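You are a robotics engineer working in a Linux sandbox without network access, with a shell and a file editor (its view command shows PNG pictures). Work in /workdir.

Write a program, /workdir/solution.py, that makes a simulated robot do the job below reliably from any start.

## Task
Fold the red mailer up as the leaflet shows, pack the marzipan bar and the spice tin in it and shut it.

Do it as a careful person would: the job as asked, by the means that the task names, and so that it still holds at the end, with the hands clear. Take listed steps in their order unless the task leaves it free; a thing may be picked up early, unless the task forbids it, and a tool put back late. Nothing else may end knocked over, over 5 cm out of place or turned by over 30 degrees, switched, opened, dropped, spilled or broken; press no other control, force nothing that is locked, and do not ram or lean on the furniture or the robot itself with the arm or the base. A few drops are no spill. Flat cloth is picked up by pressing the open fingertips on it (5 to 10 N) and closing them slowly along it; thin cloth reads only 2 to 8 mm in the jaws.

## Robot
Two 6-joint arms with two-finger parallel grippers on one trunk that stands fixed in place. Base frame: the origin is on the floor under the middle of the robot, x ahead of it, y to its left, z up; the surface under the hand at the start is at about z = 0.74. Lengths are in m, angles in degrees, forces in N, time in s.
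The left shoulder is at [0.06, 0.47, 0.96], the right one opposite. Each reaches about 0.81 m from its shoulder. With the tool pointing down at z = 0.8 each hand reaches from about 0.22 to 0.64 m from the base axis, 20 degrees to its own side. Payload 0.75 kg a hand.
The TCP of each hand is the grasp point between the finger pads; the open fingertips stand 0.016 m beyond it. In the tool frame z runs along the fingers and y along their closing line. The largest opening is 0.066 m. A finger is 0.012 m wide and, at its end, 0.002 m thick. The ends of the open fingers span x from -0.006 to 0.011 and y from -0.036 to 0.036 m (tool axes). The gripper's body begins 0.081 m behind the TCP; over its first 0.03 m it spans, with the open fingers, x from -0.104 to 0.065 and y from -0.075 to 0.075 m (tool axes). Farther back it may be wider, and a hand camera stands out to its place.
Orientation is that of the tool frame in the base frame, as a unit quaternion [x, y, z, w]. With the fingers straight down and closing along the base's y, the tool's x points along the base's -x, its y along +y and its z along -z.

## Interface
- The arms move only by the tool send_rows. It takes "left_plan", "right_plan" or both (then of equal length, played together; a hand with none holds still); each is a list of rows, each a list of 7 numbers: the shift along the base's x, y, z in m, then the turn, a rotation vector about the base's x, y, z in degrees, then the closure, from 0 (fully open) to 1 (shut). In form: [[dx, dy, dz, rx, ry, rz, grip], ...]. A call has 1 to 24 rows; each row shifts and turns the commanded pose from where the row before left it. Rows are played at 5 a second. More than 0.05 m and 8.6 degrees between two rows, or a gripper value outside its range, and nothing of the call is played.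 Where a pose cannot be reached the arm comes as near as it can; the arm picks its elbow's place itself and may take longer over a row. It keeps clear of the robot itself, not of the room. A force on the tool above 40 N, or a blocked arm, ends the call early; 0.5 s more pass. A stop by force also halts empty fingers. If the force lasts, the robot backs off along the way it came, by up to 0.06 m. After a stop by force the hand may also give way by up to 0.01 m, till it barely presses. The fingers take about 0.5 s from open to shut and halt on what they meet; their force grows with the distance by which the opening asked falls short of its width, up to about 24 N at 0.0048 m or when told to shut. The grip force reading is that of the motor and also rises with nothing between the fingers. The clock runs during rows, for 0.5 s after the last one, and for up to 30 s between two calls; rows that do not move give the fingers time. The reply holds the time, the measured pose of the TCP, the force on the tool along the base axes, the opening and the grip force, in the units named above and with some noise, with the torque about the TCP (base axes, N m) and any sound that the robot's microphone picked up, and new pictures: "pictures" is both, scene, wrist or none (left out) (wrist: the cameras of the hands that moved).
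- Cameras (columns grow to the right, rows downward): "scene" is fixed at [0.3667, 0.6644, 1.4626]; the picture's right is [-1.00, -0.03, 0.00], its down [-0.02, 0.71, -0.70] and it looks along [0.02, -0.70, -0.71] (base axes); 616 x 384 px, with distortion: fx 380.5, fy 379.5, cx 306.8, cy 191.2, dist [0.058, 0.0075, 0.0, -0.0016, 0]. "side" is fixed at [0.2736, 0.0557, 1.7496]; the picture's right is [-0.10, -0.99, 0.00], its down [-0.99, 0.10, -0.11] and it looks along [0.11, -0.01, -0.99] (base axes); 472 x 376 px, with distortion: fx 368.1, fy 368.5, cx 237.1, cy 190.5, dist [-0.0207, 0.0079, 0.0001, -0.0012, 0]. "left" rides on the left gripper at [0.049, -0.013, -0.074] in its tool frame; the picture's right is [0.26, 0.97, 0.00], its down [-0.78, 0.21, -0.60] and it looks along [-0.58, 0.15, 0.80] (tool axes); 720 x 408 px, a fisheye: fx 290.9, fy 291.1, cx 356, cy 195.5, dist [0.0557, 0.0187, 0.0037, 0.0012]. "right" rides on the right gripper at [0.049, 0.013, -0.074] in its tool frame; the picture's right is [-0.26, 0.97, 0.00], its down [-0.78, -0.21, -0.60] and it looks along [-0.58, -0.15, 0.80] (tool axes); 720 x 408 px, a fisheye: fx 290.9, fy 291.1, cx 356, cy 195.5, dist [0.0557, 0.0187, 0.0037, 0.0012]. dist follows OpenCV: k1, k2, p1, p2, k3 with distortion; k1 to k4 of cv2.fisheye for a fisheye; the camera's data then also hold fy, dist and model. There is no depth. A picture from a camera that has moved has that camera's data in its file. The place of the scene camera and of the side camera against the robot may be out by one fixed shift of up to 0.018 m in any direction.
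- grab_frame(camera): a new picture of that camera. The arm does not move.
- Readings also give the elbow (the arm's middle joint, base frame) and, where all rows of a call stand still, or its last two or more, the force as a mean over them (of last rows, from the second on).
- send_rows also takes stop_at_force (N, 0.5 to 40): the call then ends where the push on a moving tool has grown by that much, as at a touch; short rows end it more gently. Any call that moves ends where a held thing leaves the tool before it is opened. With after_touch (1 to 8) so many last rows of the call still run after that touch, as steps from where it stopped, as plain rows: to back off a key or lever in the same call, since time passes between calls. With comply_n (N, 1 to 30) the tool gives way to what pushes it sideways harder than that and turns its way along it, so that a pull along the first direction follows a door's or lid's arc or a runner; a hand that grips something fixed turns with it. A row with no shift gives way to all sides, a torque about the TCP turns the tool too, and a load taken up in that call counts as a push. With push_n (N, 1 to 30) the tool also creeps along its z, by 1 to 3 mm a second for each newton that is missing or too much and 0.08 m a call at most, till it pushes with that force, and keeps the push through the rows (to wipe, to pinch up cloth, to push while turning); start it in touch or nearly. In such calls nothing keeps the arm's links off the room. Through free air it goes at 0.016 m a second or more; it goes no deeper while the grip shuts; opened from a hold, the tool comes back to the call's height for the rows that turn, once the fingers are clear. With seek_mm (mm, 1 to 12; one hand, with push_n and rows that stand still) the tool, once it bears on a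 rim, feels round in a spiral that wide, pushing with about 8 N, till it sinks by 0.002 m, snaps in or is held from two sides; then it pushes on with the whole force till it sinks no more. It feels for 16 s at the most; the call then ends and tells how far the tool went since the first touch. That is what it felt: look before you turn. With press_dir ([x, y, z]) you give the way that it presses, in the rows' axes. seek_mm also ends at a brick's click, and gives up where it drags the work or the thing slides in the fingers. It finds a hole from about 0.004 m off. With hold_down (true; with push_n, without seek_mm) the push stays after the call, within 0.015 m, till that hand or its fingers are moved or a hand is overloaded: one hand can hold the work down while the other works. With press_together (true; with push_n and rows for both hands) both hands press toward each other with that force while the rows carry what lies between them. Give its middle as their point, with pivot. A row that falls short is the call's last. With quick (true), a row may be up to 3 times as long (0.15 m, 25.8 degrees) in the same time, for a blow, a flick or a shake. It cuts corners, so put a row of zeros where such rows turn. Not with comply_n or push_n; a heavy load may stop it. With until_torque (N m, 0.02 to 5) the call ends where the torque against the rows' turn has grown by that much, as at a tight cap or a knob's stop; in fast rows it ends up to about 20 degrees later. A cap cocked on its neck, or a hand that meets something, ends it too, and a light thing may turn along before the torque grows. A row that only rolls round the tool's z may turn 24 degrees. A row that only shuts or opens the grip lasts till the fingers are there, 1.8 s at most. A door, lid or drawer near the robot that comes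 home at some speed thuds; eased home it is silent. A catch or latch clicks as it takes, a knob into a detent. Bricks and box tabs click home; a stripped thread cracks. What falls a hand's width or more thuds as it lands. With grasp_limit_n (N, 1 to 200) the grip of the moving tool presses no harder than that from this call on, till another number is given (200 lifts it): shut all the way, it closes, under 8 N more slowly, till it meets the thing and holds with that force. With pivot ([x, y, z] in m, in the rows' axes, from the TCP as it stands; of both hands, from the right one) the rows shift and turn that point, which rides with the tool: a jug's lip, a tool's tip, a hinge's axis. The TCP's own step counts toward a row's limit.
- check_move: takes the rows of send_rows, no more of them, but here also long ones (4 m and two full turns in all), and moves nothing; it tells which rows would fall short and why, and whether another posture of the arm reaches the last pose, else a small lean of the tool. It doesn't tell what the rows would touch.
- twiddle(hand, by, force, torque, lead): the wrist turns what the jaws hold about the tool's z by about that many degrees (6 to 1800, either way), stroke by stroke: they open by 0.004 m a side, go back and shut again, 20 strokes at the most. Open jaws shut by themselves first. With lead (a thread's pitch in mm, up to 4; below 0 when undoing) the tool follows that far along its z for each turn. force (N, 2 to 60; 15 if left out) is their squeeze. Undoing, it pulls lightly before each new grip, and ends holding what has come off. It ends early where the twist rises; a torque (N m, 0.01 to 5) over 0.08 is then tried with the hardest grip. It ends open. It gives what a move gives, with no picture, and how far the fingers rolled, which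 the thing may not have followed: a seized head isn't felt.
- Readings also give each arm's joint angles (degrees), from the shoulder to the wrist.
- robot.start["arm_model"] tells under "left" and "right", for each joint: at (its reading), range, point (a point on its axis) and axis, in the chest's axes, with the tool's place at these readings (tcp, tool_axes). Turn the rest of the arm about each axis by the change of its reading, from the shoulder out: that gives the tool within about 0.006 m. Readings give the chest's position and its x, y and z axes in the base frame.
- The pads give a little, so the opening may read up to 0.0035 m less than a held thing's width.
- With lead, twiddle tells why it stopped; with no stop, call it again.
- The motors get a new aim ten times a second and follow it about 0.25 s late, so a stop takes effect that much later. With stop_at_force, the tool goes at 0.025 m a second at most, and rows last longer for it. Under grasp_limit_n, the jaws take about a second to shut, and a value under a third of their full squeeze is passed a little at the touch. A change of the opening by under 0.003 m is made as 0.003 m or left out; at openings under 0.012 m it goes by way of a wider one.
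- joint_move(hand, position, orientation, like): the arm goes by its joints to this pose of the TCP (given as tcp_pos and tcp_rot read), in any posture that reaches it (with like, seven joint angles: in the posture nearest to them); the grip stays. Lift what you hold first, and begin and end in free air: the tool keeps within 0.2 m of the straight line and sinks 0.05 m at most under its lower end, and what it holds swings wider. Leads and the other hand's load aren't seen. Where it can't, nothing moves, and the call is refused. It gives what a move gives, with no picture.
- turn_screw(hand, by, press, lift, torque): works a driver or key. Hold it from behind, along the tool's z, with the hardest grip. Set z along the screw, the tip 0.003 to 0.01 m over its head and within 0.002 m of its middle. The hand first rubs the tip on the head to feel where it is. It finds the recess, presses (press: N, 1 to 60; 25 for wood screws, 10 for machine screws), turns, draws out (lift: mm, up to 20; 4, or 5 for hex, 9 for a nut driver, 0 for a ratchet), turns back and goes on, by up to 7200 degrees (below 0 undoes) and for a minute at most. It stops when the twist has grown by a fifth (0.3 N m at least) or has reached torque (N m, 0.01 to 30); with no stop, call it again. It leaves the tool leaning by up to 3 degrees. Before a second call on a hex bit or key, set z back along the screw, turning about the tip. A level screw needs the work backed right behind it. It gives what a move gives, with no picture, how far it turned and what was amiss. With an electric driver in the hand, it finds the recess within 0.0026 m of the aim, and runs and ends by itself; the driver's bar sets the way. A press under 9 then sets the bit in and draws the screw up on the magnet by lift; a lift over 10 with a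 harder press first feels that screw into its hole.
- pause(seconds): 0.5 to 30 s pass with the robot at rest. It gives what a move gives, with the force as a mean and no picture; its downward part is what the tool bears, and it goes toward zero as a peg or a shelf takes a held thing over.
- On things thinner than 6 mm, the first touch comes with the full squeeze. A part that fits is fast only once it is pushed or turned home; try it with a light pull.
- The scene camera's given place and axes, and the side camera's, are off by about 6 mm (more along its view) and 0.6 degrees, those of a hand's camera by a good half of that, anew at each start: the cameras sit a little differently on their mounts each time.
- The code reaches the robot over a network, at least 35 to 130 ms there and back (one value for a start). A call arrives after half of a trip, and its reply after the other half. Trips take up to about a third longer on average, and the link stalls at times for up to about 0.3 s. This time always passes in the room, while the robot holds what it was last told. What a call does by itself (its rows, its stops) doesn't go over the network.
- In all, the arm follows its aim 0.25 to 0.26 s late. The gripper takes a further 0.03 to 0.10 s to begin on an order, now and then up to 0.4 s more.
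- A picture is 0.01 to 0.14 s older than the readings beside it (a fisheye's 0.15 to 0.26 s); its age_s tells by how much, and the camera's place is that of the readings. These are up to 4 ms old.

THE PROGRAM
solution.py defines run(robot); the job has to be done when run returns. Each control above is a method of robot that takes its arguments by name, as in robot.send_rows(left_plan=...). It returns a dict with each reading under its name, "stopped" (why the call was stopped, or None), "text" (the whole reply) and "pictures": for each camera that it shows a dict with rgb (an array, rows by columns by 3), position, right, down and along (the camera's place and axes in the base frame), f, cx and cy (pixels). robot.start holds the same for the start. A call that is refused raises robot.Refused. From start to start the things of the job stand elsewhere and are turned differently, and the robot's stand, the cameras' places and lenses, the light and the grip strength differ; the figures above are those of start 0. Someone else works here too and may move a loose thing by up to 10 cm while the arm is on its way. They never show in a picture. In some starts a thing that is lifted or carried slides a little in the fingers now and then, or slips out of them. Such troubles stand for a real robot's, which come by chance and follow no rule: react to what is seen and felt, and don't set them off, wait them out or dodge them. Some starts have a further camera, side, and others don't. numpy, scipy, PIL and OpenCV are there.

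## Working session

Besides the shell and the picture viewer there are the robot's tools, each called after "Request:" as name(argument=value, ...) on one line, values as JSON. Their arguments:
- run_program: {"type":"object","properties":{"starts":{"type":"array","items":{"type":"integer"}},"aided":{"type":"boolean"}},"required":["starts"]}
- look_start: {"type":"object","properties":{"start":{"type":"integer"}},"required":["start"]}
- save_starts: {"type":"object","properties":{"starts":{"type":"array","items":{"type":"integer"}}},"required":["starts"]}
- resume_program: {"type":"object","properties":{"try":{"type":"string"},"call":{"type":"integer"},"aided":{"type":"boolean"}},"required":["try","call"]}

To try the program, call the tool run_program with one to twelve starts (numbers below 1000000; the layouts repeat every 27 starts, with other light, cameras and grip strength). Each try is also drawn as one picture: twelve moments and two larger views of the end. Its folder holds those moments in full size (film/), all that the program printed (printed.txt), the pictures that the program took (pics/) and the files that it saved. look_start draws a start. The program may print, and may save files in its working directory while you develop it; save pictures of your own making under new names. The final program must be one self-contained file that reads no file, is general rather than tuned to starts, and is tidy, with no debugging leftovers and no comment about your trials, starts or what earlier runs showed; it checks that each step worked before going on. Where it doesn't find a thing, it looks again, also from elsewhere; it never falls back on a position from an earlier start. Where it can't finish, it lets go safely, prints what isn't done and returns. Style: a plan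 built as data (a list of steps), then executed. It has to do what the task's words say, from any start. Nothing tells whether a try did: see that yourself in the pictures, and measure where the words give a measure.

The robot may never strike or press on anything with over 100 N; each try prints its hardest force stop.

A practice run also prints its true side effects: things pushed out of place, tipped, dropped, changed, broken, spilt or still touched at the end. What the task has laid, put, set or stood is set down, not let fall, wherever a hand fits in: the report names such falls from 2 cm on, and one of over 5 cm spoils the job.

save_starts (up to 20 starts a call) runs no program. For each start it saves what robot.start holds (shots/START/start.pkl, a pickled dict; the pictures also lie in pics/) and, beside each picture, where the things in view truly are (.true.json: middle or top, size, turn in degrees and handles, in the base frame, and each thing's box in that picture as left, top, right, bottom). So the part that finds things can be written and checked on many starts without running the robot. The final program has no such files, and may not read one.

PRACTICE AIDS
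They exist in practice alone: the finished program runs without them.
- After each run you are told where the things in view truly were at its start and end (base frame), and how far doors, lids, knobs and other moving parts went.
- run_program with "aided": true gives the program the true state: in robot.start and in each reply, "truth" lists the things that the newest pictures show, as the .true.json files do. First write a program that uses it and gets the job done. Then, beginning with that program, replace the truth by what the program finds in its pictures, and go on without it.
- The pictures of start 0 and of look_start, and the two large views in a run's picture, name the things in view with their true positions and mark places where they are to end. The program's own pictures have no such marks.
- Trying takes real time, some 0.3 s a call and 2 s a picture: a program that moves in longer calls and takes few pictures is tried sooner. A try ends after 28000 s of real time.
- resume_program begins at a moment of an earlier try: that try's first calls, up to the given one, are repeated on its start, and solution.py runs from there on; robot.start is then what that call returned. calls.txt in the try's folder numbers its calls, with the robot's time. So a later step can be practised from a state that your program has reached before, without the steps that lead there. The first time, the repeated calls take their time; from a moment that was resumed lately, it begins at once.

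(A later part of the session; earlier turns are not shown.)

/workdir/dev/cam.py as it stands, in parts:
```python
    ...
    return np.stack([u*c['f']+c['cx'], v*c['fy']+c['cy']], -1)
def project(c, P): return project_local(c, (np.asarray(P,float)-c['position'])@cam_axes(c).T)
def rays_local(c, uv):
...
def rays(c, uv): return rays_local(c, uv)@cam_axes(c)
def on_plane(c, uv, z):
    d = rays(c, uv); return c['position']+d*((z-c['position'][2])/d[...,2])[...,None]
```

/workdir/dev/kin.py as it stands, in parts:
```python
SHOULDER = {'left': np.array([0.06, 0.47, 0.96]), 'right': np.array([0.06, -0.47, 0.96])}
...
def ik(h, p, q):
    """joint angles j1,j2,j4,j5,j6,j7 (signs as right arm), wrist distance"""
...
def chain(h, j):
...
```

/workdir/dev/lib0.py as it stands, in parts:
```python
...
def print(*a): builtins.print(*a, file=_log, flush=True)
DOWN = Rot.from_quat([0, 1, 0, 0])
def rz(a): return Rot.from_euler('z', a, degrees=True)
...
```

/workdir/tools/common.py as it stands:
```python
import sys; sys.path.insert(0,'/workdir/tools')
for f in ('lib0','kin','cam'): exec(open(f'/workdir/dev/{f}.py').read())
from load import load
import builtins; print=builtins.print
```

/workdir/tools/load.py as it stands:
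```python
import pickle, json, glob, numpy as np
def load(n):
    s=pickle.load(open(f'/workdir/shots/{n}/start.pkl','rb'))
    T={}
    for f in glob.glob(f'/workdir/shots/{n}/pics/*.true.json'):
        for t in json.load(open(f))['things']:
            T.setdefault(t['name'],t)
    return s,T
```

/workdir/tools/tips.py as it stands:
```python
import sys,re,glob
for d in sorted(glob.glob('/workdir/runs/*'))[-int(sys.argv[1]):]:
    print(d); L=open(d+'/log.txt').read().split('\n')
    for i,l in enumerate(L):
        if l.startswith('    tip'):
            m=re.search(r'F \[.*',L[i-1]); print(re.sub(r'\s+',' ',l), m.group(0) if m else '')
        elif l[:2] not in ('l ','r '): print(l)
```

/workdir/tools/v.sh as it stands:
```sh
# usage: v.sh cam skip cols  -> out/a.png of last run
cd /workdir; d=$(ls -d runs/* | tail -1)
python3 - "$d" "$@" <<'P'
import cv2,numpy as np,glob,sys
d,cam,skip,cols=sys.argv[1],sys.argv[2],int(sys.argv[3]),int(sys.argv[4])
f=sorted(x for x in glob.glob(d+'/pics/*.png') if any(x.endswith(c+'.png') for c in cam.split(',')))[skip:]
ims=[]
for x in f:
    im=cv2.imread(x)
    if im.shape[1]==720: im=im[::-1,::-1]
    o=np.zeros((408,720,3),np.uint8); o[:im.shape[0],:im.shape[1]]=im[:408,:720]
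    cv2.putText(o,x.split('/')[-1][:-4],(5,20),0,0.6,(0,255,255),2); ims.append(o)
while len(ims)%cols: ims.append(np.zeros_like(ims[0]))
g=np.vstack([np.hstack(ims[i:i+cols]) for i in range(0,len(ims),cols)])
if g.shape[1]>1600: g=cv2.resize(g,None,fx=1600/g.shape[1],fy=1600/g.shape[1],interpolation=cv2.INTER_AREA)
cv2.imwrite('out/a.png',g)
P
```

Request:
resume_program(try="runs/009_start5", call=26, aided=true)

```text
start 5: the program ran to its end; ended at 40 s after 16 calls; force stops 0; side effects: gift mailer is still touched; picture: runs/010_start5/film.png
truly, at the start (base frame, m): red mailer middle [0.318, -0.026, 0.741], turned -97.0 degrees; marzipan bar middle [0.429, 0.366, 0.749], turned -18.0 degrees; red mailer inside top [0.322, -0.026, 0.743], turned -97.0 degrees; spice tin middle [0.493, -0.297, 0.749], turned 163.0 degrees; red mailer left wall top middle [0.337, 0.138, 0.741], turned to 0.0 degrees (shut 90.0, open 0.0); red mailer left outer wall middle [0.333, 0.103, 0.741], turned to -0.0 degrees (shut 90.0, open 0.0); red mailer left inner wall middle [0.341, 0.172, 0.741], turned to 0.0 degrees (shut 90.0, open 0.0); red mailer left front ear middle [0.246, 0.104, 0.741], turned to -0.0 degrees (shut 90.0, open 0.0); red mailer left back ear middle [0.418, 0.083, 0.741], turned to 0.0 degrees (shut 90.0, open 0.0); red mailer front wall middle [0.231, -0.015, 0.741], turned to 0.0 degrees (shut 90.0, open 0.0); red mailer back wall middle [0.405, -0.036, 0.741], turned to -0.0 degrees (shut 90.0, open 0.0); red mailer left lid wing middle [0.504, 0.063, 0.741], turned to 0.0 degrees (shut 90.0, open 0.0); red mailer right outer wall middle [0.302, -0.155, 0.741], turned to -0.0 degrees (shut 90.0, open 0.0); red mailer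 right wall top middle [0.298, -0.189, 0.741], turned to 0.0 degrees (shut 90.0, open 0.0); red mailer right inner wall middle [0.294, -0.223, 0.741], turned to 0.0 degrees (shut 90.0, open 0.0); red mailer right back ear middle [0.389, -0.155, 0.741], turned to 0.0 degrees (shut 90.0, open 0.0)
truly, at the end (base frame, m): red mailer middle [0.32, -0.02, 0.741], turned -97.0 degrees; marzipan bar middle [0.429, 0.366, 0.749], turned -18.0 degrees; red mailer inside top [0.324, -0.021, 0.743], turned -97.0 degrees; spice tin middle [0.493, -0.297, 0.749], turned 163.0 degrees; red mailer left inner wall middle [0.344, 0.177, 0.744], turned to -1.6 degrees (shut 90.0, open 0.0); red mailer left wall top middle [0.34, 0.143, 0.742], turned to 4.4 degrees (shut 90.0, open 0.0); red mailer left outer wall middle [0.336, 0.109, 0.741], turned to 0.0 degrees (shut 90.0, open 0.0); red mailer front wall middle [0.233, -0.01, 0.742], turned to 0.1 degrees (shut 90.0, open 0.0); red mailer back wall middle [0.408, -0.031, 0.741], turned to 0.0 degrees (shut 90.0, open 0.0); red mailer right outer wall middle [0.305, -0.149, 0.742], turned to 0.0 degrees (shut 90.0, open 0.0); red mailer left front ear middle [0.249, 0.109, 0.742], turned to 0.0 degrees (shut 90.0, open 0.0); red mailer left back ear middle [0.421, 0.088, 0.742], turned to 0.0 degrees (shut 90.0, open 0.0); red mailer right front ear middle [0.22, -0.129, 0.742], turned to 0.0 degrees (shut 90.0, open 0.0); red mailer right back ear middle [0.392, -0.15, 0.742], turned to 0.0 degrees (shut 90.0, open 0.0); red mailer right wall top middle [0.301, -0.184, 0.742], turned to -0.0 degrees (shut 90.0, open 0.0); red mailer right inner wall middle [0.297, -0.218, 0.742], turned to -0.0 degrees (shut 90.0, open 0.0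)
truly, parts that move: red mailer left wall top turns from 90 (shut) to 0 (open) degrees: 0 at the start, 0 to 17.5 on the way, 4.4 at the end; red mailer left outer wall turns from 90 (shut) to 0 (open) degrees: -0 at the start, -0 to 4.5 on the way, 0 at the end; red mailer left inner wall turns from 90 (shut) to 0 (open) degrees: 0 at the start, -1.6 to 14.9 on the way, -1.6 at the end; red mailer left front ear turns from 90 (shut) to 0 (open) degrees: -0 at the start, -0 to -0 on the way, 0 at the end; red mailer left back ear turns from 90 (shut) to 0 (open) degrees: 0 at the start, 0 to 0 on the way, 0 at the end; red mailer front wall turns from 90 (shut) to 0 (open) degrees: 0 at the start, 0 to 0.1 on the way, 0.1 at the end; red mailer back wall turns from 90 (shut) to 0 (open) degrees: -0 at the start, -0 to -0 on the way, 0 at the end; red mailer left lid wing turns from 90 (shut) to 0 (open) degrees: 0 at the start, 0 to 0 on the way, 0 at the end
```

```bash
cd /workdir; python3 tools/tips.py 1; sh tools/v.sh left -3 3
```

```text
/workdir/runs/010_start5
cmd tip [  0.  204.7  28. ]
 tip 24 [ 9.4 232.3 28.5] [0.32, -0.021, 0.741] -97.0 [0.1, 9.9, 10.0] F [4.1, 5.2, -5.9] w 0.066
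 tip 32 [ 9.1 230.1 36. ] [0.32, -0.021, 0.741] -97.0 [2.5, 10.9, 10.7] F [5.7, 3.5, -7.0] w 0.066
 tip 40 [ 8.9 227.8 42.6] [0.32, -0.021, 0.741] -97.0 [4.5, 12.2, 11.9] F [3.1, 4.8, -6.7] w 0.066
 tip 48 [ 8.6 222.8 50.7] [0.32, -0.021, 0.741] -97.0 [4.5, 17.5, 14.9] F [3.0, 6.6, -4.8] w 0.066
 tip 56 [ -2.5 205.3 55.6] [0.32, -0.021, 0.741] -97.0 [0.0, 4.4, -1.6] F [-0.2, 0.1, -6.3] w 0.066
 tip 64 [ -4.1 199.6 58.7] [0.32, -0.021, 0.741] -97.0 [0.0, 4.4, -1.6] F [-0.1, 0.6, -7.6] w 0.066
 tip release [ -2.8 207. 83. ] [0.32, -0.021, 0.741] -97.0 [0.0, 4.4, -1.6] F [6.4, -5.4, -7.2] w 0.066
 tip wait [ -2.8 207. 83. ] [0.32, -0.021, 0.741] -97.0 [0.0, 4.4, -1.6] 
 tip wait [ -2.8 206.9 83. ] [0.32, -0.02, 0.741] -97.0 0 [0.0, 4.4, -1.6] 
 tip wait [ -2.8 206.9 83. ] [0.32, -0.02, 0.741] -97.0 0 [0.0, 4.4, -1.6] 
 tip [ 0.3 253.5 57. ] [0.32, -0.02, 0.741] -97.0 0 [0.0, 4.4, -1.6] F [0.8, -1.7, 2.6] w 0.066
 tip [ -5.2 251.1 14.1] [0.32, -0.02, 0.741] -97.0 0 [0.0, 4.4, -1.6] F [-5.7, 2.2, 4.9] w 0.066
 tip under [ -5.2 201. 12.9] [0.32, -0.02, 0.741] -97.0 0 [0.0, 4.4, -1.6] F [-4.4, 3.2, 5.4] w 0.066
```

View /workdir/out/a.png

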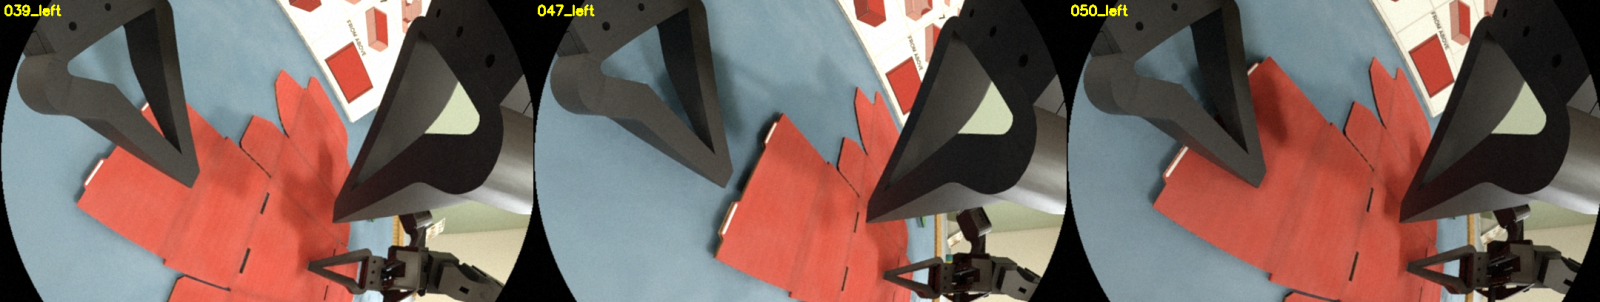

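```bash
cd /workdir
cat > /tmp/t.py <<'E'
exec(open('/workdir/tools/common.py').read())
from scipy.optimize import least_squares
from scipy.spatial.transform import Slerp
np.set_printoptions(precision=2, suppress=True, linewidth=200)
data=[]
for n in (5,6,20):
  H=pickle.load(open(f'runs/008_start{n}/hist.pkl','rb')); s,_=load(n)
  for h in ('left','right'):
    p0=np.array(s[h+'_tcp_pos']); q0=Rot.from_quat(s[h+'_tcp_rot']); seq=[]
    for c,r in H:
        p1,q1=c[h][0],Rot.from_quat(c[h][1]); S=Slerp([0,1],Rot.concatenate([q0,q1]))
        path=np.array([ik(h,p0+(p1-p0)*t,S(t))[0] for t in np.linspace(0,1,12)])
        j,_=ik(h,np.array(r[h+'_tcp_pos']),Rot.from_quat(r[h+'_tcp_rot']))
        seq.append((path,j,chain(h,j)[2])); p0,q0=p1,q1
    data.append((n,h,seq,Rot.from_quat(s[h+'_tcp_rot'])))
def res(x,raw=False):
    d=x[:6]; out=[]
    for k,(n,h,seq,q0) in enumerate(data):
        o=x[12+6*k:18+6*k]; s=np.zeros(6)
        for i,(path,j,J) in enumerate(seq):
            for v in np.diff(path,axis=0): s=np.clip(s+v,-d,d)
            e=J@np.radians(j-(path[-1]-s-x[6:12]*np.array([1 if h=='left' else -1,1,1,1 if h=='left' else -1,1,1 if h=='left' else -1])))*1000-o
            if i: out.append(e*np.array([1,1,1,.1,.1,.1]))
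    return np.array(out) if raw else np.r_[np.ravel(out),x[6:12]*1]
x=least_squares(res,np.r_[np.full(6,0.3),np.zeros(42)]).x
print('d',x[:6],'b',x[6:12]); print(x[12:].reshape(6,6)); r=res(x,True); print(r.std(0), r[0::2].std(0), r[1::2].std(0)); x[:6]=0; print(res(x,True).std(0))
for n,h,seq,q0 in data: print((DOWN*q0.inv()).as_rotvec()*1000)
E
python3 /tmp/t.py
```

```text
d [0.12 0.68 0.37 0.16 0.2  0.09] b [-0.13 -2.11  0.48 -0.2   0.05  0.15]
[[ -2.28   0.52  11.27 -19.85  -5.62   1.28]
 [ -2.98  -0.91  10.51  17.43  -0.14   0.43]
 [ -2.55   0.87  11.81 -21.4   -4.98  -0.7 ]
 [ -3.09  -0.39  12.44  21.49   2.16   0.27]
 [ -2.5    0.64  10.62 -19.3   -5.24  -0.85]
 [ -1.75   0.26  13.51  21.58  -2.     0.93]]
[0.81 0.75 1.01 0.32 0.76 0.54] [0.83 0.76 1.02 0.36 0.79 0.51] [0.79 0.72 0.99 0.28 0.73 0.56]
[1.52 1.14 3.91 0.63 1.1  0.5 ]
[-12.  -8.   4.]
[ 10. -10.  -4.]
[-14.  -8.   4.]
[ 12. -10.  -6.]
[-12.  -8.   2.]
[ 12. -10.  -6.]
```

```bash
cd /workdir
cat > dev/blank.py <<'E'
TABLE, CARD = 0.74, 0.0028
HALF = [(-119,0),(-119,95),(-117,97),(-117,133),(-105,145),(-64,145),(-60,141),(-60,97),(-56.5,97),(-56.5,161),(-53,161),(-53,227),(53,227),(53,161),(56.5,161),(56.5,97),(60,97),(60,141),(64,145),(105,145),(117,133),(117,97),(119,95),(122,87),(125,90),(140,110),(165,128),(205,134),(226,87),(229,83),(270,83),(285,68),(285,0)]
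def outline_field():
    P = np.array(HALF+[(x,-y) for x,y in HALF[::-1]], float)
    m = np.zeros((2400,2400), np.uint8)
    cv2.fillPoly(m, [np.round((P[:,::-1]+[400,320])*3*16).astype(np.int32)], 1, shift=4)
    d = cv2.distanceTransform(1-m, cv2.DIST_L2, 5)-cv2.distanceTransform(m, cv2.DIST_L2, 5)
    return d/3000
FIELD = outline_field()
from scipy.ndimage import map_coordinates
from scipy.optimize import least_squares
def field(P): return map_coordinates(FIELD, [(P[:,0]+0.32)*3000, (P[:,1]+0.4)*3000], order=1, mode='nearest')
def colours(c):
    f = cv2.GaussianBlur(c['rgb'].astype(np.float32), (0,0), 0.8); s = f.sum(2)+30
    return (f[...,0]-np.maximum(f[...,1], f[...,2]))/s, (f[...,2]-f[...,0])/s, s
def rim(c):
    red, blue, s = colours(c)
    R = (red > 0.13).astype(np.uint8); R = cv2.morphologyEx(R, cv2.MORPH_OPEN, np.ones((3,3),np.uint8))
    n, lab, st, _ = cv2.connectedComponentsWithStats(R)
    R = np.isin(lab, 1+np.flatnonzero(st[1:,4] > 400)).astype(np.uint8)
    B = cv2.morphologyEx(((blue > 0.04) & (s > 110)).astype(np.uint8), cv2.MORPH_OPEN, np.ones((3,3),np.uint8))
    e = (R > cv2.erode(R, np.ones((3,3),np.uint8), borderValue=1)) & (cv2.dilate(B, np.ones((9,9),np.uint8)) > 0)
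    v, u = np.nonzero(e); uv = np.c_[u, v].astype(float)
    g = np.c_[cv2.Sobel(red,-1,1,0)[v,u], cv2.Sobel(red,-1,0,1)[v,u]]; n = -g/(np.linalg.norm(g,axis=1,keepdims=True)+1e-9)
    t = np.linspace(-3,3,13); S = uv[:,None]+t[None,:,None]*n[:,None]
    f = c['rgb'].astype(np.float32); a = map_coordinates(f[...,0]-(f[...,1]+f[...,2])/2, [S[...,1],S[...,0]], order=1, mode='nearest')
    w = np.clip(-np.diff(a,axis=1),0,None)**2+1e-6
    return uv+n*((w*(t[1:]+t[:-1])/2).sum(1)/w.sum(1))[:,None], n
def moved(c, x):
    R = Rot.from_rotvec(x[3:6]); return dict(c, position=c['position']+x[:3], **{k: R.apply(c[k]) for k in ('right','down','along')})
def fit_camera(c, centre, Y, x0=None):
    uv, n = rim(c); d = rays(c, uv); d2 = rays(c, uv+n); Yi = Y.inv()
    def hit(x, d):
        e = Rot.from_rotvec(x[3:]).apply(d); o = c['position']+x[:3]
        return Yi.apply(o+e*((TABLE+CARD-o[2])/np.minimum(e[:,2],-0.05))[:,None]-centre)
    x = np.zeros(6) if x0 is None else x0
    for scale in (30, 10, 3, 1, 0.7):
        P = hit(x, d); f = field(P); px = np.linalg.norm(hit(x, d2)-P, axis=1)
        px = np.maximum(np.abs(field(hit(x, d2))-f), 0.4*px) if scale < 4 else px
        k = np.abs(f) < max(0.003, scale*0.002)
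        x = least_squares(lambda x: np.r_[field(hit(x, d[k]))/px[k], x[:3]/0.01*scale*2, x[3:]/0.06*scale*2], x, loss='cauchy', f_scale=scale, x_scale=[.01]*3+[.05]*3).x
    r = field(hit(x, d))/px
    return x, (np.abs(r) < 1.5).sum(), len(r), np.median(np.abs(r))
E
cat > /tmp/t.py <<'E'
exec(open('/workdir/tools/common.py').read()); exec(open('/workdir/dev/blank.py').read())
np.set_printoptions(precision=1, suppress=True, linewidth=200)
y,x=np.meshgrid(np.linspace(0.25,-0.25,1001),np.linspace(0.30,-0.13,861))
acc=np.zeros((861,1001,3)); W=np.zeros((861,1001))+1e-9; out=[]
for n in (5,6,20):
  H=pickle.load(open(f'runs/008_start{n}/hist.pkl','rb'))
  s,T=load(n); c=np.array(T['red mailer']['centre']); Y=rz(T['red mailer']['yaw']+90)
  for h in ('left','right'):
    for k in range(1,19,2):
      r=H[k][1]['pictures'][h]; xx,a,b,m=fit_camera(r,c,Y); r2=moved(r,xx)
      out.append((n,h,k,xx,a,b,m))
      if n==20: print(n,h,k,xx[:3]*1000,np.degrees(xx[3:]),a,b,round(m,2))
      if a<0.5*b or a<300: continue
      P=c+Y.apply(np.stack([x,y,0*x+0.0018],-1).reshape(-1,3)).reshape(861,1001,3)
      uv=project(r2,P).astype(np.float32)
      im=cv2.remap(r['rgb'],uv[...,0],uv[...,1],cv2.INTER_LINEAR).astype(float)
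      red,blue,sm=colours(r); ok=(((red>0.13)|(blue>0.03))&(sm>150)).astype(np.uint8); ok=cv2.erode(cv2.morphologyEx(ok,cv2.MORPH_CLOSE,np.ones((9,9),np.uint8)),np.ones((7,7),np.uint8))
      D=P-r2['position']; w=cv2.remap(ok,uv[...,0],uv[...,1],0)*(np.abs(D[...,2])/np.linalg.norm(D,axis=2)**3)**3
      acc+=im*w[...,None]; W+=w
pickle.dump(out,open('out/fits.pkl','wb'))
acc=acc+acc[:,::-1]; W=W+W[:,::-1]
im=cv2.resize((acc/W[...,None]).astype(np.uint8)[:,:520],None,fx=2,fy=2,interpolation=cv2.INTER_CUBIC)
cv2.imwrite('out/avg.png',im[:,:,::-1])
P=np.array(HALF,float); cv2.polylines(im,[np.round(np.c_[250-P[:,1],300-P[:,0]]*4).astype(np.int32)],False,(255,255,0))
for a in range(-120,300,20): cv2.putText(im,str(a),(0,(300-a)*4+4),0,0.5,(255,255,255)); cv2.line(im,(35,(300-a)*4),(50,(300-a)*4),(255,255,255))
for a in range(0,250,20): cv2.putText(im,str(a),((250-a)*4-12,14),0,0.5,(255,255,255)); cv2.line(im,((250-a)*4,20),((250-a)*4,35),(255,255,255))
cv2.imwrite('out/a.png',im[:,:,::-1])
E
time python3 /tmp/t.py
```

```text
20 left 1 [ 2.6 -6.7  0.8] [-0.3 -1.  -0.6] 599 1023 0.89
20 left 3 [-0.7 -9.4  7. ] [ 2.8 -0.5 -1.8] 336 816 2.47
20 left 5 [ 0.  -5.  -1.1] [-0.9 -0.3 -0.7] 816 1424 0.86
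20 left 7 [ 0.6 -3.6  0.4] [ 0.1  0.9 -0.5] 612 1038 1.13
20 left 9 [ 1.4 -4.8  0.3] [ 0.5  1.  -0.1] 563 1006 1.05
20 left 11 [ 0.8 -3.6 -2.4] [ 0.4  0.2 -0.3] 698 1151 0.89
20 left 13 [ 2.  -8.2 -0.6] [-0.7 -0.7 -0.3] 609 980 0.77
20 left 15 [ 0.4 -3.1 -1.2] [-0.5  0.1 -0.9] 566 1034 1.01
20 left 17 [ 1.5 -7.1  0.1] [-0.6 -0.4 -0.7] 716 1013 0.47
20 right 1 [2.  3.1 6. ] [ 2.5  0.4 -0.9] 640 1083 0.84
20 right 3 [-0.3 -1.2  9.5] [ 0.7 -1.1 -2.3] 578 1022 1.06
20 right 5 [4.5 0.8 7.7] [ 1.4 -0.8 -2.2] 838 1361 0.76
20 right 7 [-1.5  3.8  6.1] [ 2.3  0.3 -0.8] 538 1006 1.21
20 right 9 [ 7.2 -0.2 -0.8] [3.1 0.8 0.6] 469 838 0.87
20 right 11 [15.9 -2.2  7.4] [ 1.2 -0.7 -0.4] 453 841 1.13
20 right 13 [-1.6  3.2  7.3] [ 2.1 -0.1 -1.2] 569 927 0.57
20 right 15 [1.1 1.1 9.3] [ 1.  -1.  -1.4] 563 840 0.48
20 right 17 [-1.4  0.1  6.2] [ 1.3 -1.1 -1.8] 630 996 0.82
real	0m11.199s
user	0m15.071s
sys	0m0.892s
```

View /workdir/out/a.png

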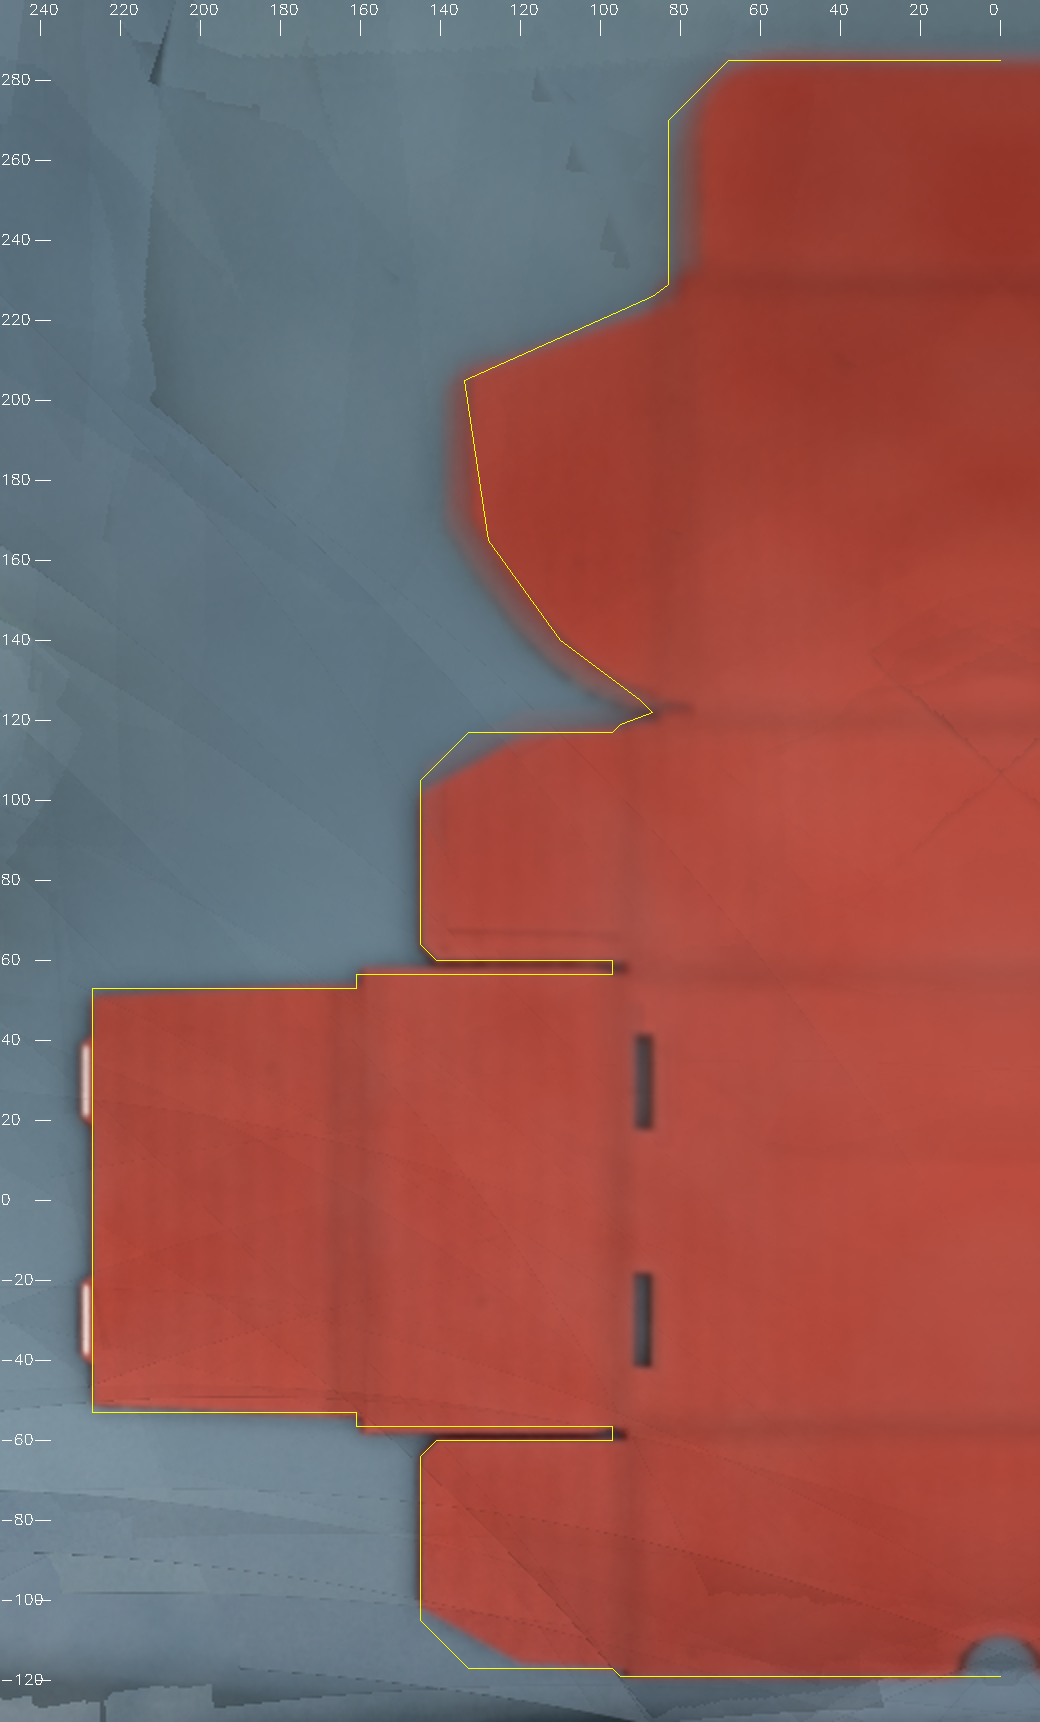

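```bash
cd /workdir; cat > /tmp/t.py <<'E'
exec(open('/workdir/tools/common.py').read()); exec(open('/workdir/dev/blank.py').read())
np.set_printoptions(precision=1, suppress=True, linewidth=200)
def half(p):
    ex1,ey1,ex2,ey2,ex0,ow,oy,iw,iw2,iy,ty,w0x,w1x,w1y,w2x,w2y,w3x,w3y,w4x,w5x,ly,tw,tr_,fy=p
    arc=[(285.4-tr_+tr_*np.sin(a),tw-tr_+tr_*np.cos(a)) for a in np.linspace(0,np.pi/2,5)]
    notch=[(-119.1+10*np.cos(a),10*np.sin(a)) for a in np.linspace(0,np.pi/2,5)]
    ear=[(ex1,fy),(ex1,ey1),(ex2,ey2),(ex0+3,ey2),(ex0,ey2-3),(ex0,ey2-6),(ow,ey2-6)]
    return notch+[(-119.1,fy)]+[(-x,y) for x,y in ear]+[(-ow,oy),(-iw,oy),(-iw2,iy),(-41,iy),(-39,ty),(-21,ty),(-19,iy),(19,iy),(21,ty),(39,ty),(41,iy),(iw2,iy),(iw,oy),(ow,oy)]+ear[::-1]+[(119.7,fy),(w0x,ly),(w1x,w1y),(w2x,w2y),(w3x,w3y),(w4x,w3y),(w5x,ly),(229,ly),(229,tw)]+arc+[(285.4,0)]
p=np.array([115,121,100.5,146,60,58,161,53,51.5,228,231,122,133,105,148,120,168,135,207,223,87,77,15,95.])
def dist(Q,V):
    A=V[:-1]; B=V[1:]; d=B-A; t=np.clip(((Q[:,None]-A)*d).sum(2)/((d*d).sum(1)+1e-9),0,1); e=Q[:,None]-A-t[...,None]*d
    n=np.linalg.norm(e,axis=2); k=n.argmin(1); i=np.arange(len(Q)); return n[i,k]*np.sign(d[k,0]*e[i,k,1]-d[k,1]*e[i,k,0])
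V=[]
for n in (5,6,20):
  H=pickle.load(open(f'runs/008_start{n}/hist.pkl','rb'))
  s,T=load(n); c=np.array(T['red mailer']['centre']); Y=rz(T['red mailer']['yaw']+90)
  for h in ('left','right'):
    for k in range(1,19,2): V.append([n,h,k,H[k][1]['pictures'][h],c,Y,None,0])
for it in range(5):
    HALF=half(p); FIELD=outline_field(); Q=[];W=[];M=[]
    for v in V:
        xx,a,b,m=fit_camera(v[3],v[4],v[5],v[6] if v[7]>0.7 else None); v[6]=xx; v[7]=a/b; M.append(m)
        if a<0.6*b: continue
        r=moved(v[3],xx); uv,nn=rim(r); uv=uv[it%4::4]; nn=nn[it%4::4]
        P=v[5].inv().apply(on_plane(r,uv,TABLE+CARD)-v[4]); P2=v[5].inv().apply(on_plane(r,uv+nn,TABLE+CARD)-v[4])
        Q.append(P[:,:2]*1000); W.append(1/np.maximum(np.linalg.norm(P-P2,axis=1)*1000,0.5))
    Q=np.vstack(Q); W=np.concatenate(W); Q[:,1]=np.abs(Q[:,1]); k=np.abs(dist(Q,np.array(HALF)))<5; p0=p.copy()
    p=least_squares(lambda p: np.r_[dist(Q[k],np.array(half(p)))*W[k],(p-p0)*0.5],p,loss='cauchy',f_scale=0.7,max_nfev=8).x
    print(np.median(M),np.round(p,1).tolist())
print([(round(float(a),1),round(float(b),1)) for a,b in half(p)])
print([round(v[7],2) for v in V])
pickle.dump([(v[0],v[1],v[2],v[6],v[7]) for v in V],open('out/fits.pkl','wb')); pickle.dump(half(p),open('out/half.pkl','wb'))
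E
time python3 /tmp/t.py
```

```text
0.6118534944134608 [116.7, 117.6, 101.0, 146.1, 60.5, 57.9, 160.5, 53.9, 50.9, 228.1, 229.2, 121.4, 130.9, 104.0, 147.6, 120.3, 170.1, 135.5, 206.6, 224.2, 83.6, 77.2, 17.0, 94.6]
0.449236166610118 [117.1, 117.1, 101.3, 146.1, 60.9, 58.1, 160.9, 54.1, 51.1, 228.1, 229.3, 121.2, 130.6, 104.0, 146.8, 120.3, 170.4, 136.0, 206.6, 224.2, 83.6, 77.3, 17.3, 94.6]
0.44792321457107837 [117.2, 117.2, 101.4, 146.0, 60.9, 58.2, 160.5, 54.2, 51.1, 228.1, 229.3, 121.5, 130.1, 103.9, 145.7, 120.0, 170.0, 136.3, 206.6, 224.1, 84.1, 77.6, 17.4, 93.9]
0.44444223210204314 [117.2, 117.6, 101.5, 145.9, 61.0, 58.4, 160.6, 54.4, 51.2, 228.1, 229.3, 121.6, 129.4, 103.5, 145.1, 119.9, 169.8, 136.7, 206.3, 224.0, 84.5, 78.1, 18.0, 94.4]
0.45983417595693243 [117.3, 118.0, 101.9, 145.8, 61.1, 58.5, 159.8, 54.5, 51.4, 228.1, 229.2, 121.8, 128.9, 103.6, 145.7, 121.1, 169.8, 137.2, 206.1, 224.0, 84.6, 78.6, 18.4, 94.5]
[(-109.1, 0.0), (-109.9, 3.8), (-112.0, 7.1), (-115.3, 9.2), (-119.1, 10.0), (-119.1, 94.5), (-117.3, 94.5), (-117.3, 118.0), (-101.9, 145.8), (-64.1, 145.8), (-61.1, 142.8), (-61.1, 139.8), (-58.5, 139.8), (-58.5, 159.8), (-54.5, 159.8), (-51.4, 228.1), (-41.0, 228.1), (-39.0, 229.2), (-21.0, 229.2), (-19.0, 228.1), (19.0, 228.1), (21.0, 229.2), (39.0, 229.2), (41.0, 228.1), (51.4, 228.1), (54.5, 159.8), (58.5, 159.8), (58.5, 139.8), (61.1, 139.8), (61.1, 142.8), (64.1, 145.8), (101.9, 145.8), (117.3, 118.0), (117.3, 94.5), (119.7, 94.5), (121.8, 84.6), (128.9, 103.6), (145.7, 121.1), (169.8, 137.2), (206.1, 137.2), (224.0, 84.6), (229.0, 84.6), (229.0, 78.6), (267.0, 78.6), (274.1, 77.2), (280.0, 73.2), (284.0, 67.3), (285.4, 60.2), (285.4, 0.0)]
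[np.float64(0.79), np.float64(0.84), np.float64(0.8), np.float64(0.99), np.float64(0.86), np.float64(0.83), np.float64(0.82), np.float64(0.85), np.float64(0.91), np.float64(0.76), np.float64(0.86), np.float64(0.8), np.float64(0.73), np.float64(0.84), np.float64(0.91), np.float64(0.79), np.float64(0.86), np.float64(0.76), np.float64(0.74), np.float64(0.83), np.float64(0.76), np.float64(0.76), np.float64(0.82), np.float64(0.71), np.float64(0.74), np.float64(0.67), np.float64(0.78), np.float64(0.9), np.float64(0.73), np.float64(0.87), np.float64(0.75), np.float64(0.86), np.float64(0.73), np.float64(0.79), np.float64(0.85), np.float64(0.83), np.float64(0.74), np.float64(0.74), np.float64(0.77), np.float64(0.77), np.float64(0.82), np.float64(0.8), np.float64(0.84), np.float64(0.79), np.float64(0.91), np.float64(0.86), np.float64(0.72), np.float64(0.86), np.float64(0.77), np.float64(0.76), np.float64(0.84), np.float64(0.84), np.float64(0.9), np.float64(0.78)]
real	1m13.215s
user	1m16.907s
sys	0m0.380s
```

```bash
cd /workdir; python3 - <<'E'
import re
s=open('dev/blank.py').read()
s=re.sub(r'HALF = \[.*\]\n','''HALF = [(-109.1,0),(-109.9,3.8),(-112,7.1),(-115.3,9.2),(-119.1,10),(-119.1,94.5),(-117.2,94.5),(-117.2,117.3),(-101.4,146),(-64,146),(-61,143),(-61,140),(-58.2,140),(-58.2,160.6),(-54.2,160.6),(-51.1,228.1),(-41,228.1),(-39,229.3),(-21,229.3),(-19,228.1),(19,228.1),(21,229.3),(39,229.3),(41,228.1),(51.1,228.1),(54.2,160.6),(58.2,160.6),(58.2,140),(61,140),(61,143),(64,146),(101.4,146),(117.2,117.3),(117.2,94.5),(119.7,94.5),(121.5,84.1),(130.1,103.9),(145.7,120),(170,136.2),(206.6,136.2),(224.1,84.1),(229,84.1),(229,77.5),(268,77.5),(274.7,76.2),(280.3,72.4),(284.1,66.8),(285.4,60),(285.4,0)]
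''',s)
open('dev/blank.py','w').write(s)
E
cat > /tmp/t.py <<'E'
exec(open('/workdir/tools/common.py').read()); exec(open('/workdir/dev/blank.py').read())
np.set_printoptions(precision=1, suppress=True, linewidth=200, formatter={'float':lambda x:'%5.1f'%x})
F=pickle.load(open('out/fits.pkl','rb')); D={}
for n in (5,6,20):
  H=pickle.load(open(f'runs/008_start{n}/hist.pkl','rb'))
  s,T=load(n); c=np.array(T['red mailer']['centre']); Y=rz(T['red mailer']['yaw']+90)
  for h in ('left','right'):
    L=[]
    for f in F:
      if f[:2]!=(n,h): continue
      r=H[f[2]][1]; cam=r['pictures'][h]; x=fit_camera(cam,c,Y,f[3])[0]
      p=np.array(r[h+'_tcp_pos']); q=Rot.from_quat(r[h+'_tcp_rot']); tip=p+q.apply([0,0,0.016])
      e=x[:3]+np.cross(x[3:],tip-cam['position']); j,_=ik(h,p,q)
      jp=ik(h,np.array(H[f[2]-1][1][h+'_tcp_pos']),Rot.from_quat(H[f[2]-1][1][h+'_tcp_rot']))[0]
      L.append((j,np.r_[e,x[3:]],q,np.sign(j-jp)))
      if n!=20: print(n,h[0],j.round().astype(int),'\ttip',e*1000,'rot',np.degrees(x[3:]),'tool',q.inv().apply(np.degrees(x[3:])))
    D[n,h]=L
pickle.dump(D,open('out/err.pkl','wb'))
E
python3 /tmp/t.py
```

```text
5 l [-24  26 117 -84  38  62] 	tip [ -1.1  -7.3  -1.2] rot [  2.4   0.6  -0.2] tool [ -2.1   1.2   0.0]
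5 l [-38  32  89   1  41  27] 	tip [  2.5 -11.8   5.0] rot [  1.5  -1.2  -0.4] tool [ -1.6   0.8   1.0]
5 l [-33  35  92 -54  65  28] 	tip [ -1.5  -9.6  -4.5] rot [  3.6  -0.6  -0.4] tool [ -3.4   1.2  -0.8]
5 l [-31  43  68 -17  79 -26] 	tip [  4.6  -6.2  -3.6] rot [  3.3  -0.9   1.1] tool [ -2.8  -1.1  -1.9]
5 l [-33  39  75 -16  64 -29] 	tip [ -4.5  -9.7  -1.1] rot [  4.2  -5.7   0.8] tool [ -3.9  -6.0   0.1]
5 l [-52  27 100  -3  40 -19] 	tip [  3.9  -9.3  -2.7] rot [  0.9  -1.6   0.4] tool [ -1.7  -0.9   0.1]
5 l [-37  24 114 -71  32  90] 	tip [ -3.9  -9.1  -1.7] rot [  1.8  -0.5   0.6] tool [ -1.4   1.4  -0.0]
5 l [-28  50  60 -35  78  23] 	tip [  1.8 -12.3  -1.4] rot [  4.1  -0.5   0.4] tool [ -3.5   1.7  -1.5]
5 l [-29  19 117 -56  44  49] 	tip [ -0.4  -7.8  -2.4] rot [  2.2  -0.1  -0.0] tool [ -1.9   1.2  -0.1]
5 r [38 53 52  8 90 10] 	tip [  7.3   2.9   4.0] rot [ -4.8  -0.2   2.4] tool [  4.8   2.2  -0.9]
5 r [ 33  36  91  49  53 -62] 	tip [ -3.5   6.3  -2.7] rot [ -2.5   0.3   3.7] tool [ -0.8   3.8  -2.3]
5 r [35 37 88 46 63  0] 	tip [ -2.3  -1.3  -4.6] rot [ -2.6  -0.4   3.2] tool [  3.3   1.8  -1.8]
5 r [44 41 68  1 64 36] 	tip [  6.6   3.6  -0.1] rot [ -4.6  -1.1   2.0] tool [  4.6  -0.3  -2.4]
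5 r [44 44 69 -8 60 -1] 	tip [  8.6   5.3   6.1] rot [ -3.7   1.0   1.9] tool [  1.5   3.1  -2.5]
5 r [ 22  40  82  44  62 -65] 	tip [ -1.4   7.0   0.3] rot [ -3.4   1.2   3.5] tool [ -0.9   4.7  -1.5]
5 r [ 38  31  90  11  50 -32] 	tip [  2.8   5.6   1.9] rot [ -3.7   0.5   2.7] tool [  0.6   3.7  -2.6]
5 r [ 38  26 106  22  35   0] 	tip [ -0.3   3.5   1.4] rot [ -3.5  -0.1   3.4] tool [  2.7   2.2  -3.5]
5 r [ 46  27 105  30  36 -43] 	tip [ -2.9   3.3  -0.0] rot [ -2.3  -0.1   3.8] tool [ -0.3   2.8  -3.5]
6 l [-24  26 117 -84  38  61] 	tip [ -0.9  -5.2  11.9] rot [  0.6   0.0   0.8] tool [ -0.8  -0.3  -0.5]
6 l [-38  32  89   1  41  27] 	tip [ -4.7  -8.7   5.6] rot [  0.4   0.2   0.3] tool [ -0.0   0.5  -0.2]
6 l [-33  35  92 -54  65  28] 	tip [  0.7  -5.5   6.6] rot [ -0.1  -0.4   1.0] tool [ -0.1  -1.0  -0.4]
6 l [-31  43  68 -17  80 -26] 	tip [  2.3 -13.4   7.7] rot [  0.6   0.8   0.8] tool [ -0.3   0.7  -1.1]
6 l [-33  39  75 -16  64 -28] 	tip [  3.3 -13.4   7.8] rot [  0.9   0.5   0.9] tool [ -0.8   0.2  -1.0]
6 l [-52  27 100  -3  39 -19] 	tip [ -3.3  -7.9   3.4] rot [ -0.9  -0.0   0.9] tool [  0.6  -0.6  -1.0]
6 l [-37  24 115 -72  32  90] 	tip [ -4.5  -5.1   3.6] rot [ -0.4  -0.3   0.9] tool [ -0.6  -0.6  -0.4]
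6 l [-28  50  59 -35  79  23] 	tip [ -0.9 -10.1   8.8] rot [  0.5   0.4   0.4] tool [ -0.1   0.3  -0.7]
6 l [-29  19 117 -56  44  49] 	tip [ -1.3  -5.7   6.6] rot [ -0.4  -0.1   0.9] tool [ -0.0  -0.8  -0.6]
6 r [38 53 51  8 91 10] 	tip [ -1.1   4.6   7.8] rot [ -4.8  -1.6   0.9] tool [  5.0   0.8   0.6]
6 r [ 33  36  91  49  53 -63] 	tip [ -8.9  -0.4  -5.5] rot [ -3.4  -1.2   2.6] tool [  1.3   3.6  -2.2]
6 r [35 37 88 46 63  0] 	tip [ -7.9  -1.5  -3.9] rot [ -3.2  -1.0   2.1] tool [  3.8   0.7  -1.0]
6 r [44 41 69  1 64 36] 	tip [ -3.1  12.6   6.2] rot [ -4.6  -1.3   0.5] tool [  4.7  -0.6  -0.9]
6 r [44 44 69 -8 61 -1] 	tip [  1.0   0.7  11.0] rot [ -2.3  -0.4   2.7] tool [  1.6   1.1  -3.1]
6 r [ 22  40  82  44  62 -65] 	tip [ -5.5  -0.4  -3.0] rot [ -4.2  -0.8   2.6] tool [  1.4   4.5  -1.8]
6 r [ 38  32  90  11  51 -33] 	tip [ -1.5  -0.6   0.6] rot [ -2.9  -1.3   1.5] tool [  2.1   2.2  -1.8]
6 r [ 39  26 106  23  35  -1] 	tip [ -5.4   1.1  -0.3] rot [ -2.6  -1.1   2.4] tool [  2.3   0.7  -2.8]
6 r [ 46  26 105  31  36 -42] 	tip [ -4.0  -1.1  -2.8] rot [ -2.3  -1.4   1.7] tool [  1.5   1.9  -2.1]
```

```bash
cd /workdir; cat > /tmp/t.py <<'E'
exec(open('/workdir/tools/common.py').read())
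np.set_printoptions(precision=1, suppress=True, linewidth=200, formatter={'float':lambda x:'%5.1f'%x})
D=pickle.load(open('out/err.pkl','rb'))
def design(h,j,q,sg):
    p,qq,J=chain(h,j); tip=p+q.apply([0,0,0.016]); Jt=J.copy(); Jt[:3]+=np.cross(J[3:].T,tip-p).T
    M=q.as_matrix(); arm=q.apply([-0.049,0,0.09])
    C=np.zeros((6,6)); C[:3,:3]=M; C[:3,3:]=np.cross(M.T,arm).T; C[3:,3:]=M
    # gravity torque per joint, hand mass at 0.12 behind tcp + arm
    com=p+q.apply([-0.015,0,-0.12]); Jc=J[:3]+np.cross(J[3:].T,com-p).T; g=-Jc[2]
    B=np.zeros((6,6)); B[:3,:3]=np.eye(3); B[:3,3:]=np.cross(np.eye(3),tip-SHOULDER[h]).T; B[3:,3:]=np.eye(3)
    return dict(off=Jt,cam=C,flex=Jt*g/np.array([1,.5,.4,.1,.1,.02]),play=Jt*np.tanh(g/0.005),dirn=Jt*sg,base=B,gain=Jt*np.radians(j-np.array([0,30,90,0,60,0])))
deg=np.radians(1)
PR=dict(off=np.full(6,2*deg),cam=np.r_[[0.003]*3,[0.4*deg]*3],flex=np.full(6,1.5*deg),play=np.full(6,0.5*deg),dirn=np.full(6,0.3*deg),base=np.r_[[0.003]*3,[0.5*deg]*3],gain=np.full(6,0.02))
sig=np.r_[[0.001]*3,[0.25*deg]*3]
for use in (['off','cam'],['off','cam','base'],['off','cam','flex'],['off','cam','play'],['off','cam','dirn'],['off','cam','gain'],['off','cam','flex','base'],['off','cam','flex','play','base'],list(PR)):
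    E=[]
    for (n,h),L in D.items():
        A=np.array([np.hstack([design(h,j,q,s)[k]*PR[k] for k in use])/sig[:,None] for j,e,q,s in L]); b=np.array([e/sig for j,e,q,s in L])
        def fit(idx):
            w=np.ones(len(idx))
            for it in range(6):
                a=(A[idx]*w[:,None,None]).reshape(-1,A.shape[2]); x=np.linalg.solve(a.T@a+np.eye(A.shape[2]),a.T@(b[idx]*w[:,None]).ravel())
                w=1/np.sqrt(1+((A[idx]@x-b[idx])**2).mean(1)/2)
            return x
        for i in range(len(L)): E.append((A[i]@fit([k for k in range(len(L)) if k!=i])-b[i])*sig)
        if use==['off','cam','flex','base']: x=fit(list(range(len(L))))*np.concatenate([PR[k] for k in use]); print('   ',n,h[0],np.degrees(x[:6]),x[6:9]*1000,np.degrees(x[9:12]),np.degrees(x[12:18]),x[18:21]*1000,np.degrees(x[21:]))
    E=np.abs(E); print(use,np.median(E[:,:3],0)*1480,np.degrees(np.median(E[:,3:],0))*1.48)
E
python3 /tmp/t.py
```

```text
['off', 'cam'] [  1.3   2.6   3.1] [  0.7   0.7   0.4]
['off', 'cam', 'base'] [  1.2   1.9   1.8] [  0.8   0.6   0.3]
['off', 'cam', 'flex'] [  1.4   2.2   2.5] [  0.7   0.7   0.4]
['off', 'cam', 'play'] [  1.6   2.1   2.9] [  0.7   0.7   0.4]
['off', 'cam', 'dirn'] [  1.8   2.5   2.8] [  0.7   0.7   0.4]
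['off', 'cam', 'gain'] [  1.2   2.6   2.1] [  0.6   0.7   0.4]
    5 l [ -1.1  -0.7   0.7   1.8  -0.6  -2.6] [ -5.0  -2.1   2.4] [ -0.4   0.2  -0.1] [  0.0   0.1  -0.4  -0.1   0.5   0.1] [  2.2  -4.1   0.5] [  0.7  -0.5  -0.1]
    5 r [  1.3   0.5  -0.1  -3.1   1.9   0.4] [ -3.1  -1.2  -4.7] [ -0.0  -0.3   0.0] [  0.0   0.4  -0.7  -0.4   0.4  -0.0] [  6.4   6.5   4.4] [ -0.7  -0.2   0.1]
    6 l [ -0.3  -1.3   0.8  -0.7   0.0  -0.7] [ -0.1  -5.5  -3.8] [ -0.1  -0.1   0.1] [  0.0   0.7  -0.5   0.2   0.2   0.2] [  3.8  -4.6  -0.5] [  0.6  -0.3  -0.0]
    6 r [  1.3   0.2   0.3  -2.7   0.2   1.2] [  2.3  -0.0  -1.6] [  0.1   0.3   0.0] [  0.0  -1.0   0.1   1.3  -0.1   0.2] [  2.9   4.2   1.3] [ -0.9  -0.2   0.1]
    20 l [ -0.0   0.0  -0.8  -0.5   1.2   0.8] [  0.7   2.4  -0.0] [ -0.1  -0.1  -0.0] [  0.0   0.2  -0.5  -0.3   0.5   0.1] [ -1.9  -3.8  -1.2] [  0.5  -0.1  -0.0]
    20 r [ -0.1  -0.8   0.9   2.5  -1.3  -0.4] [  1.4   2.3  -6.2] [  0.3  -0.1  -0.1] [  0.0  -0.0   0.0   1.3   0.2  -0.2] [  4.3   2.7   2.3] [ -0.6  -0.3  -0.0]
['off', 'cam', 'flex', 'base'] [  1.2   1.9   1.9] [  0.8   0.6   0.4]
['off', 'cam', 'flex', 'play', 'base'] [  1.3   1.9   1.9] [  0.8   0.6   0.4]
['off', 'cam', 'flex', 'play', 'dirn', 'base', 'gain'] [  1.8   2.3   2.1] [  0.8   0.4   0.5]
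```

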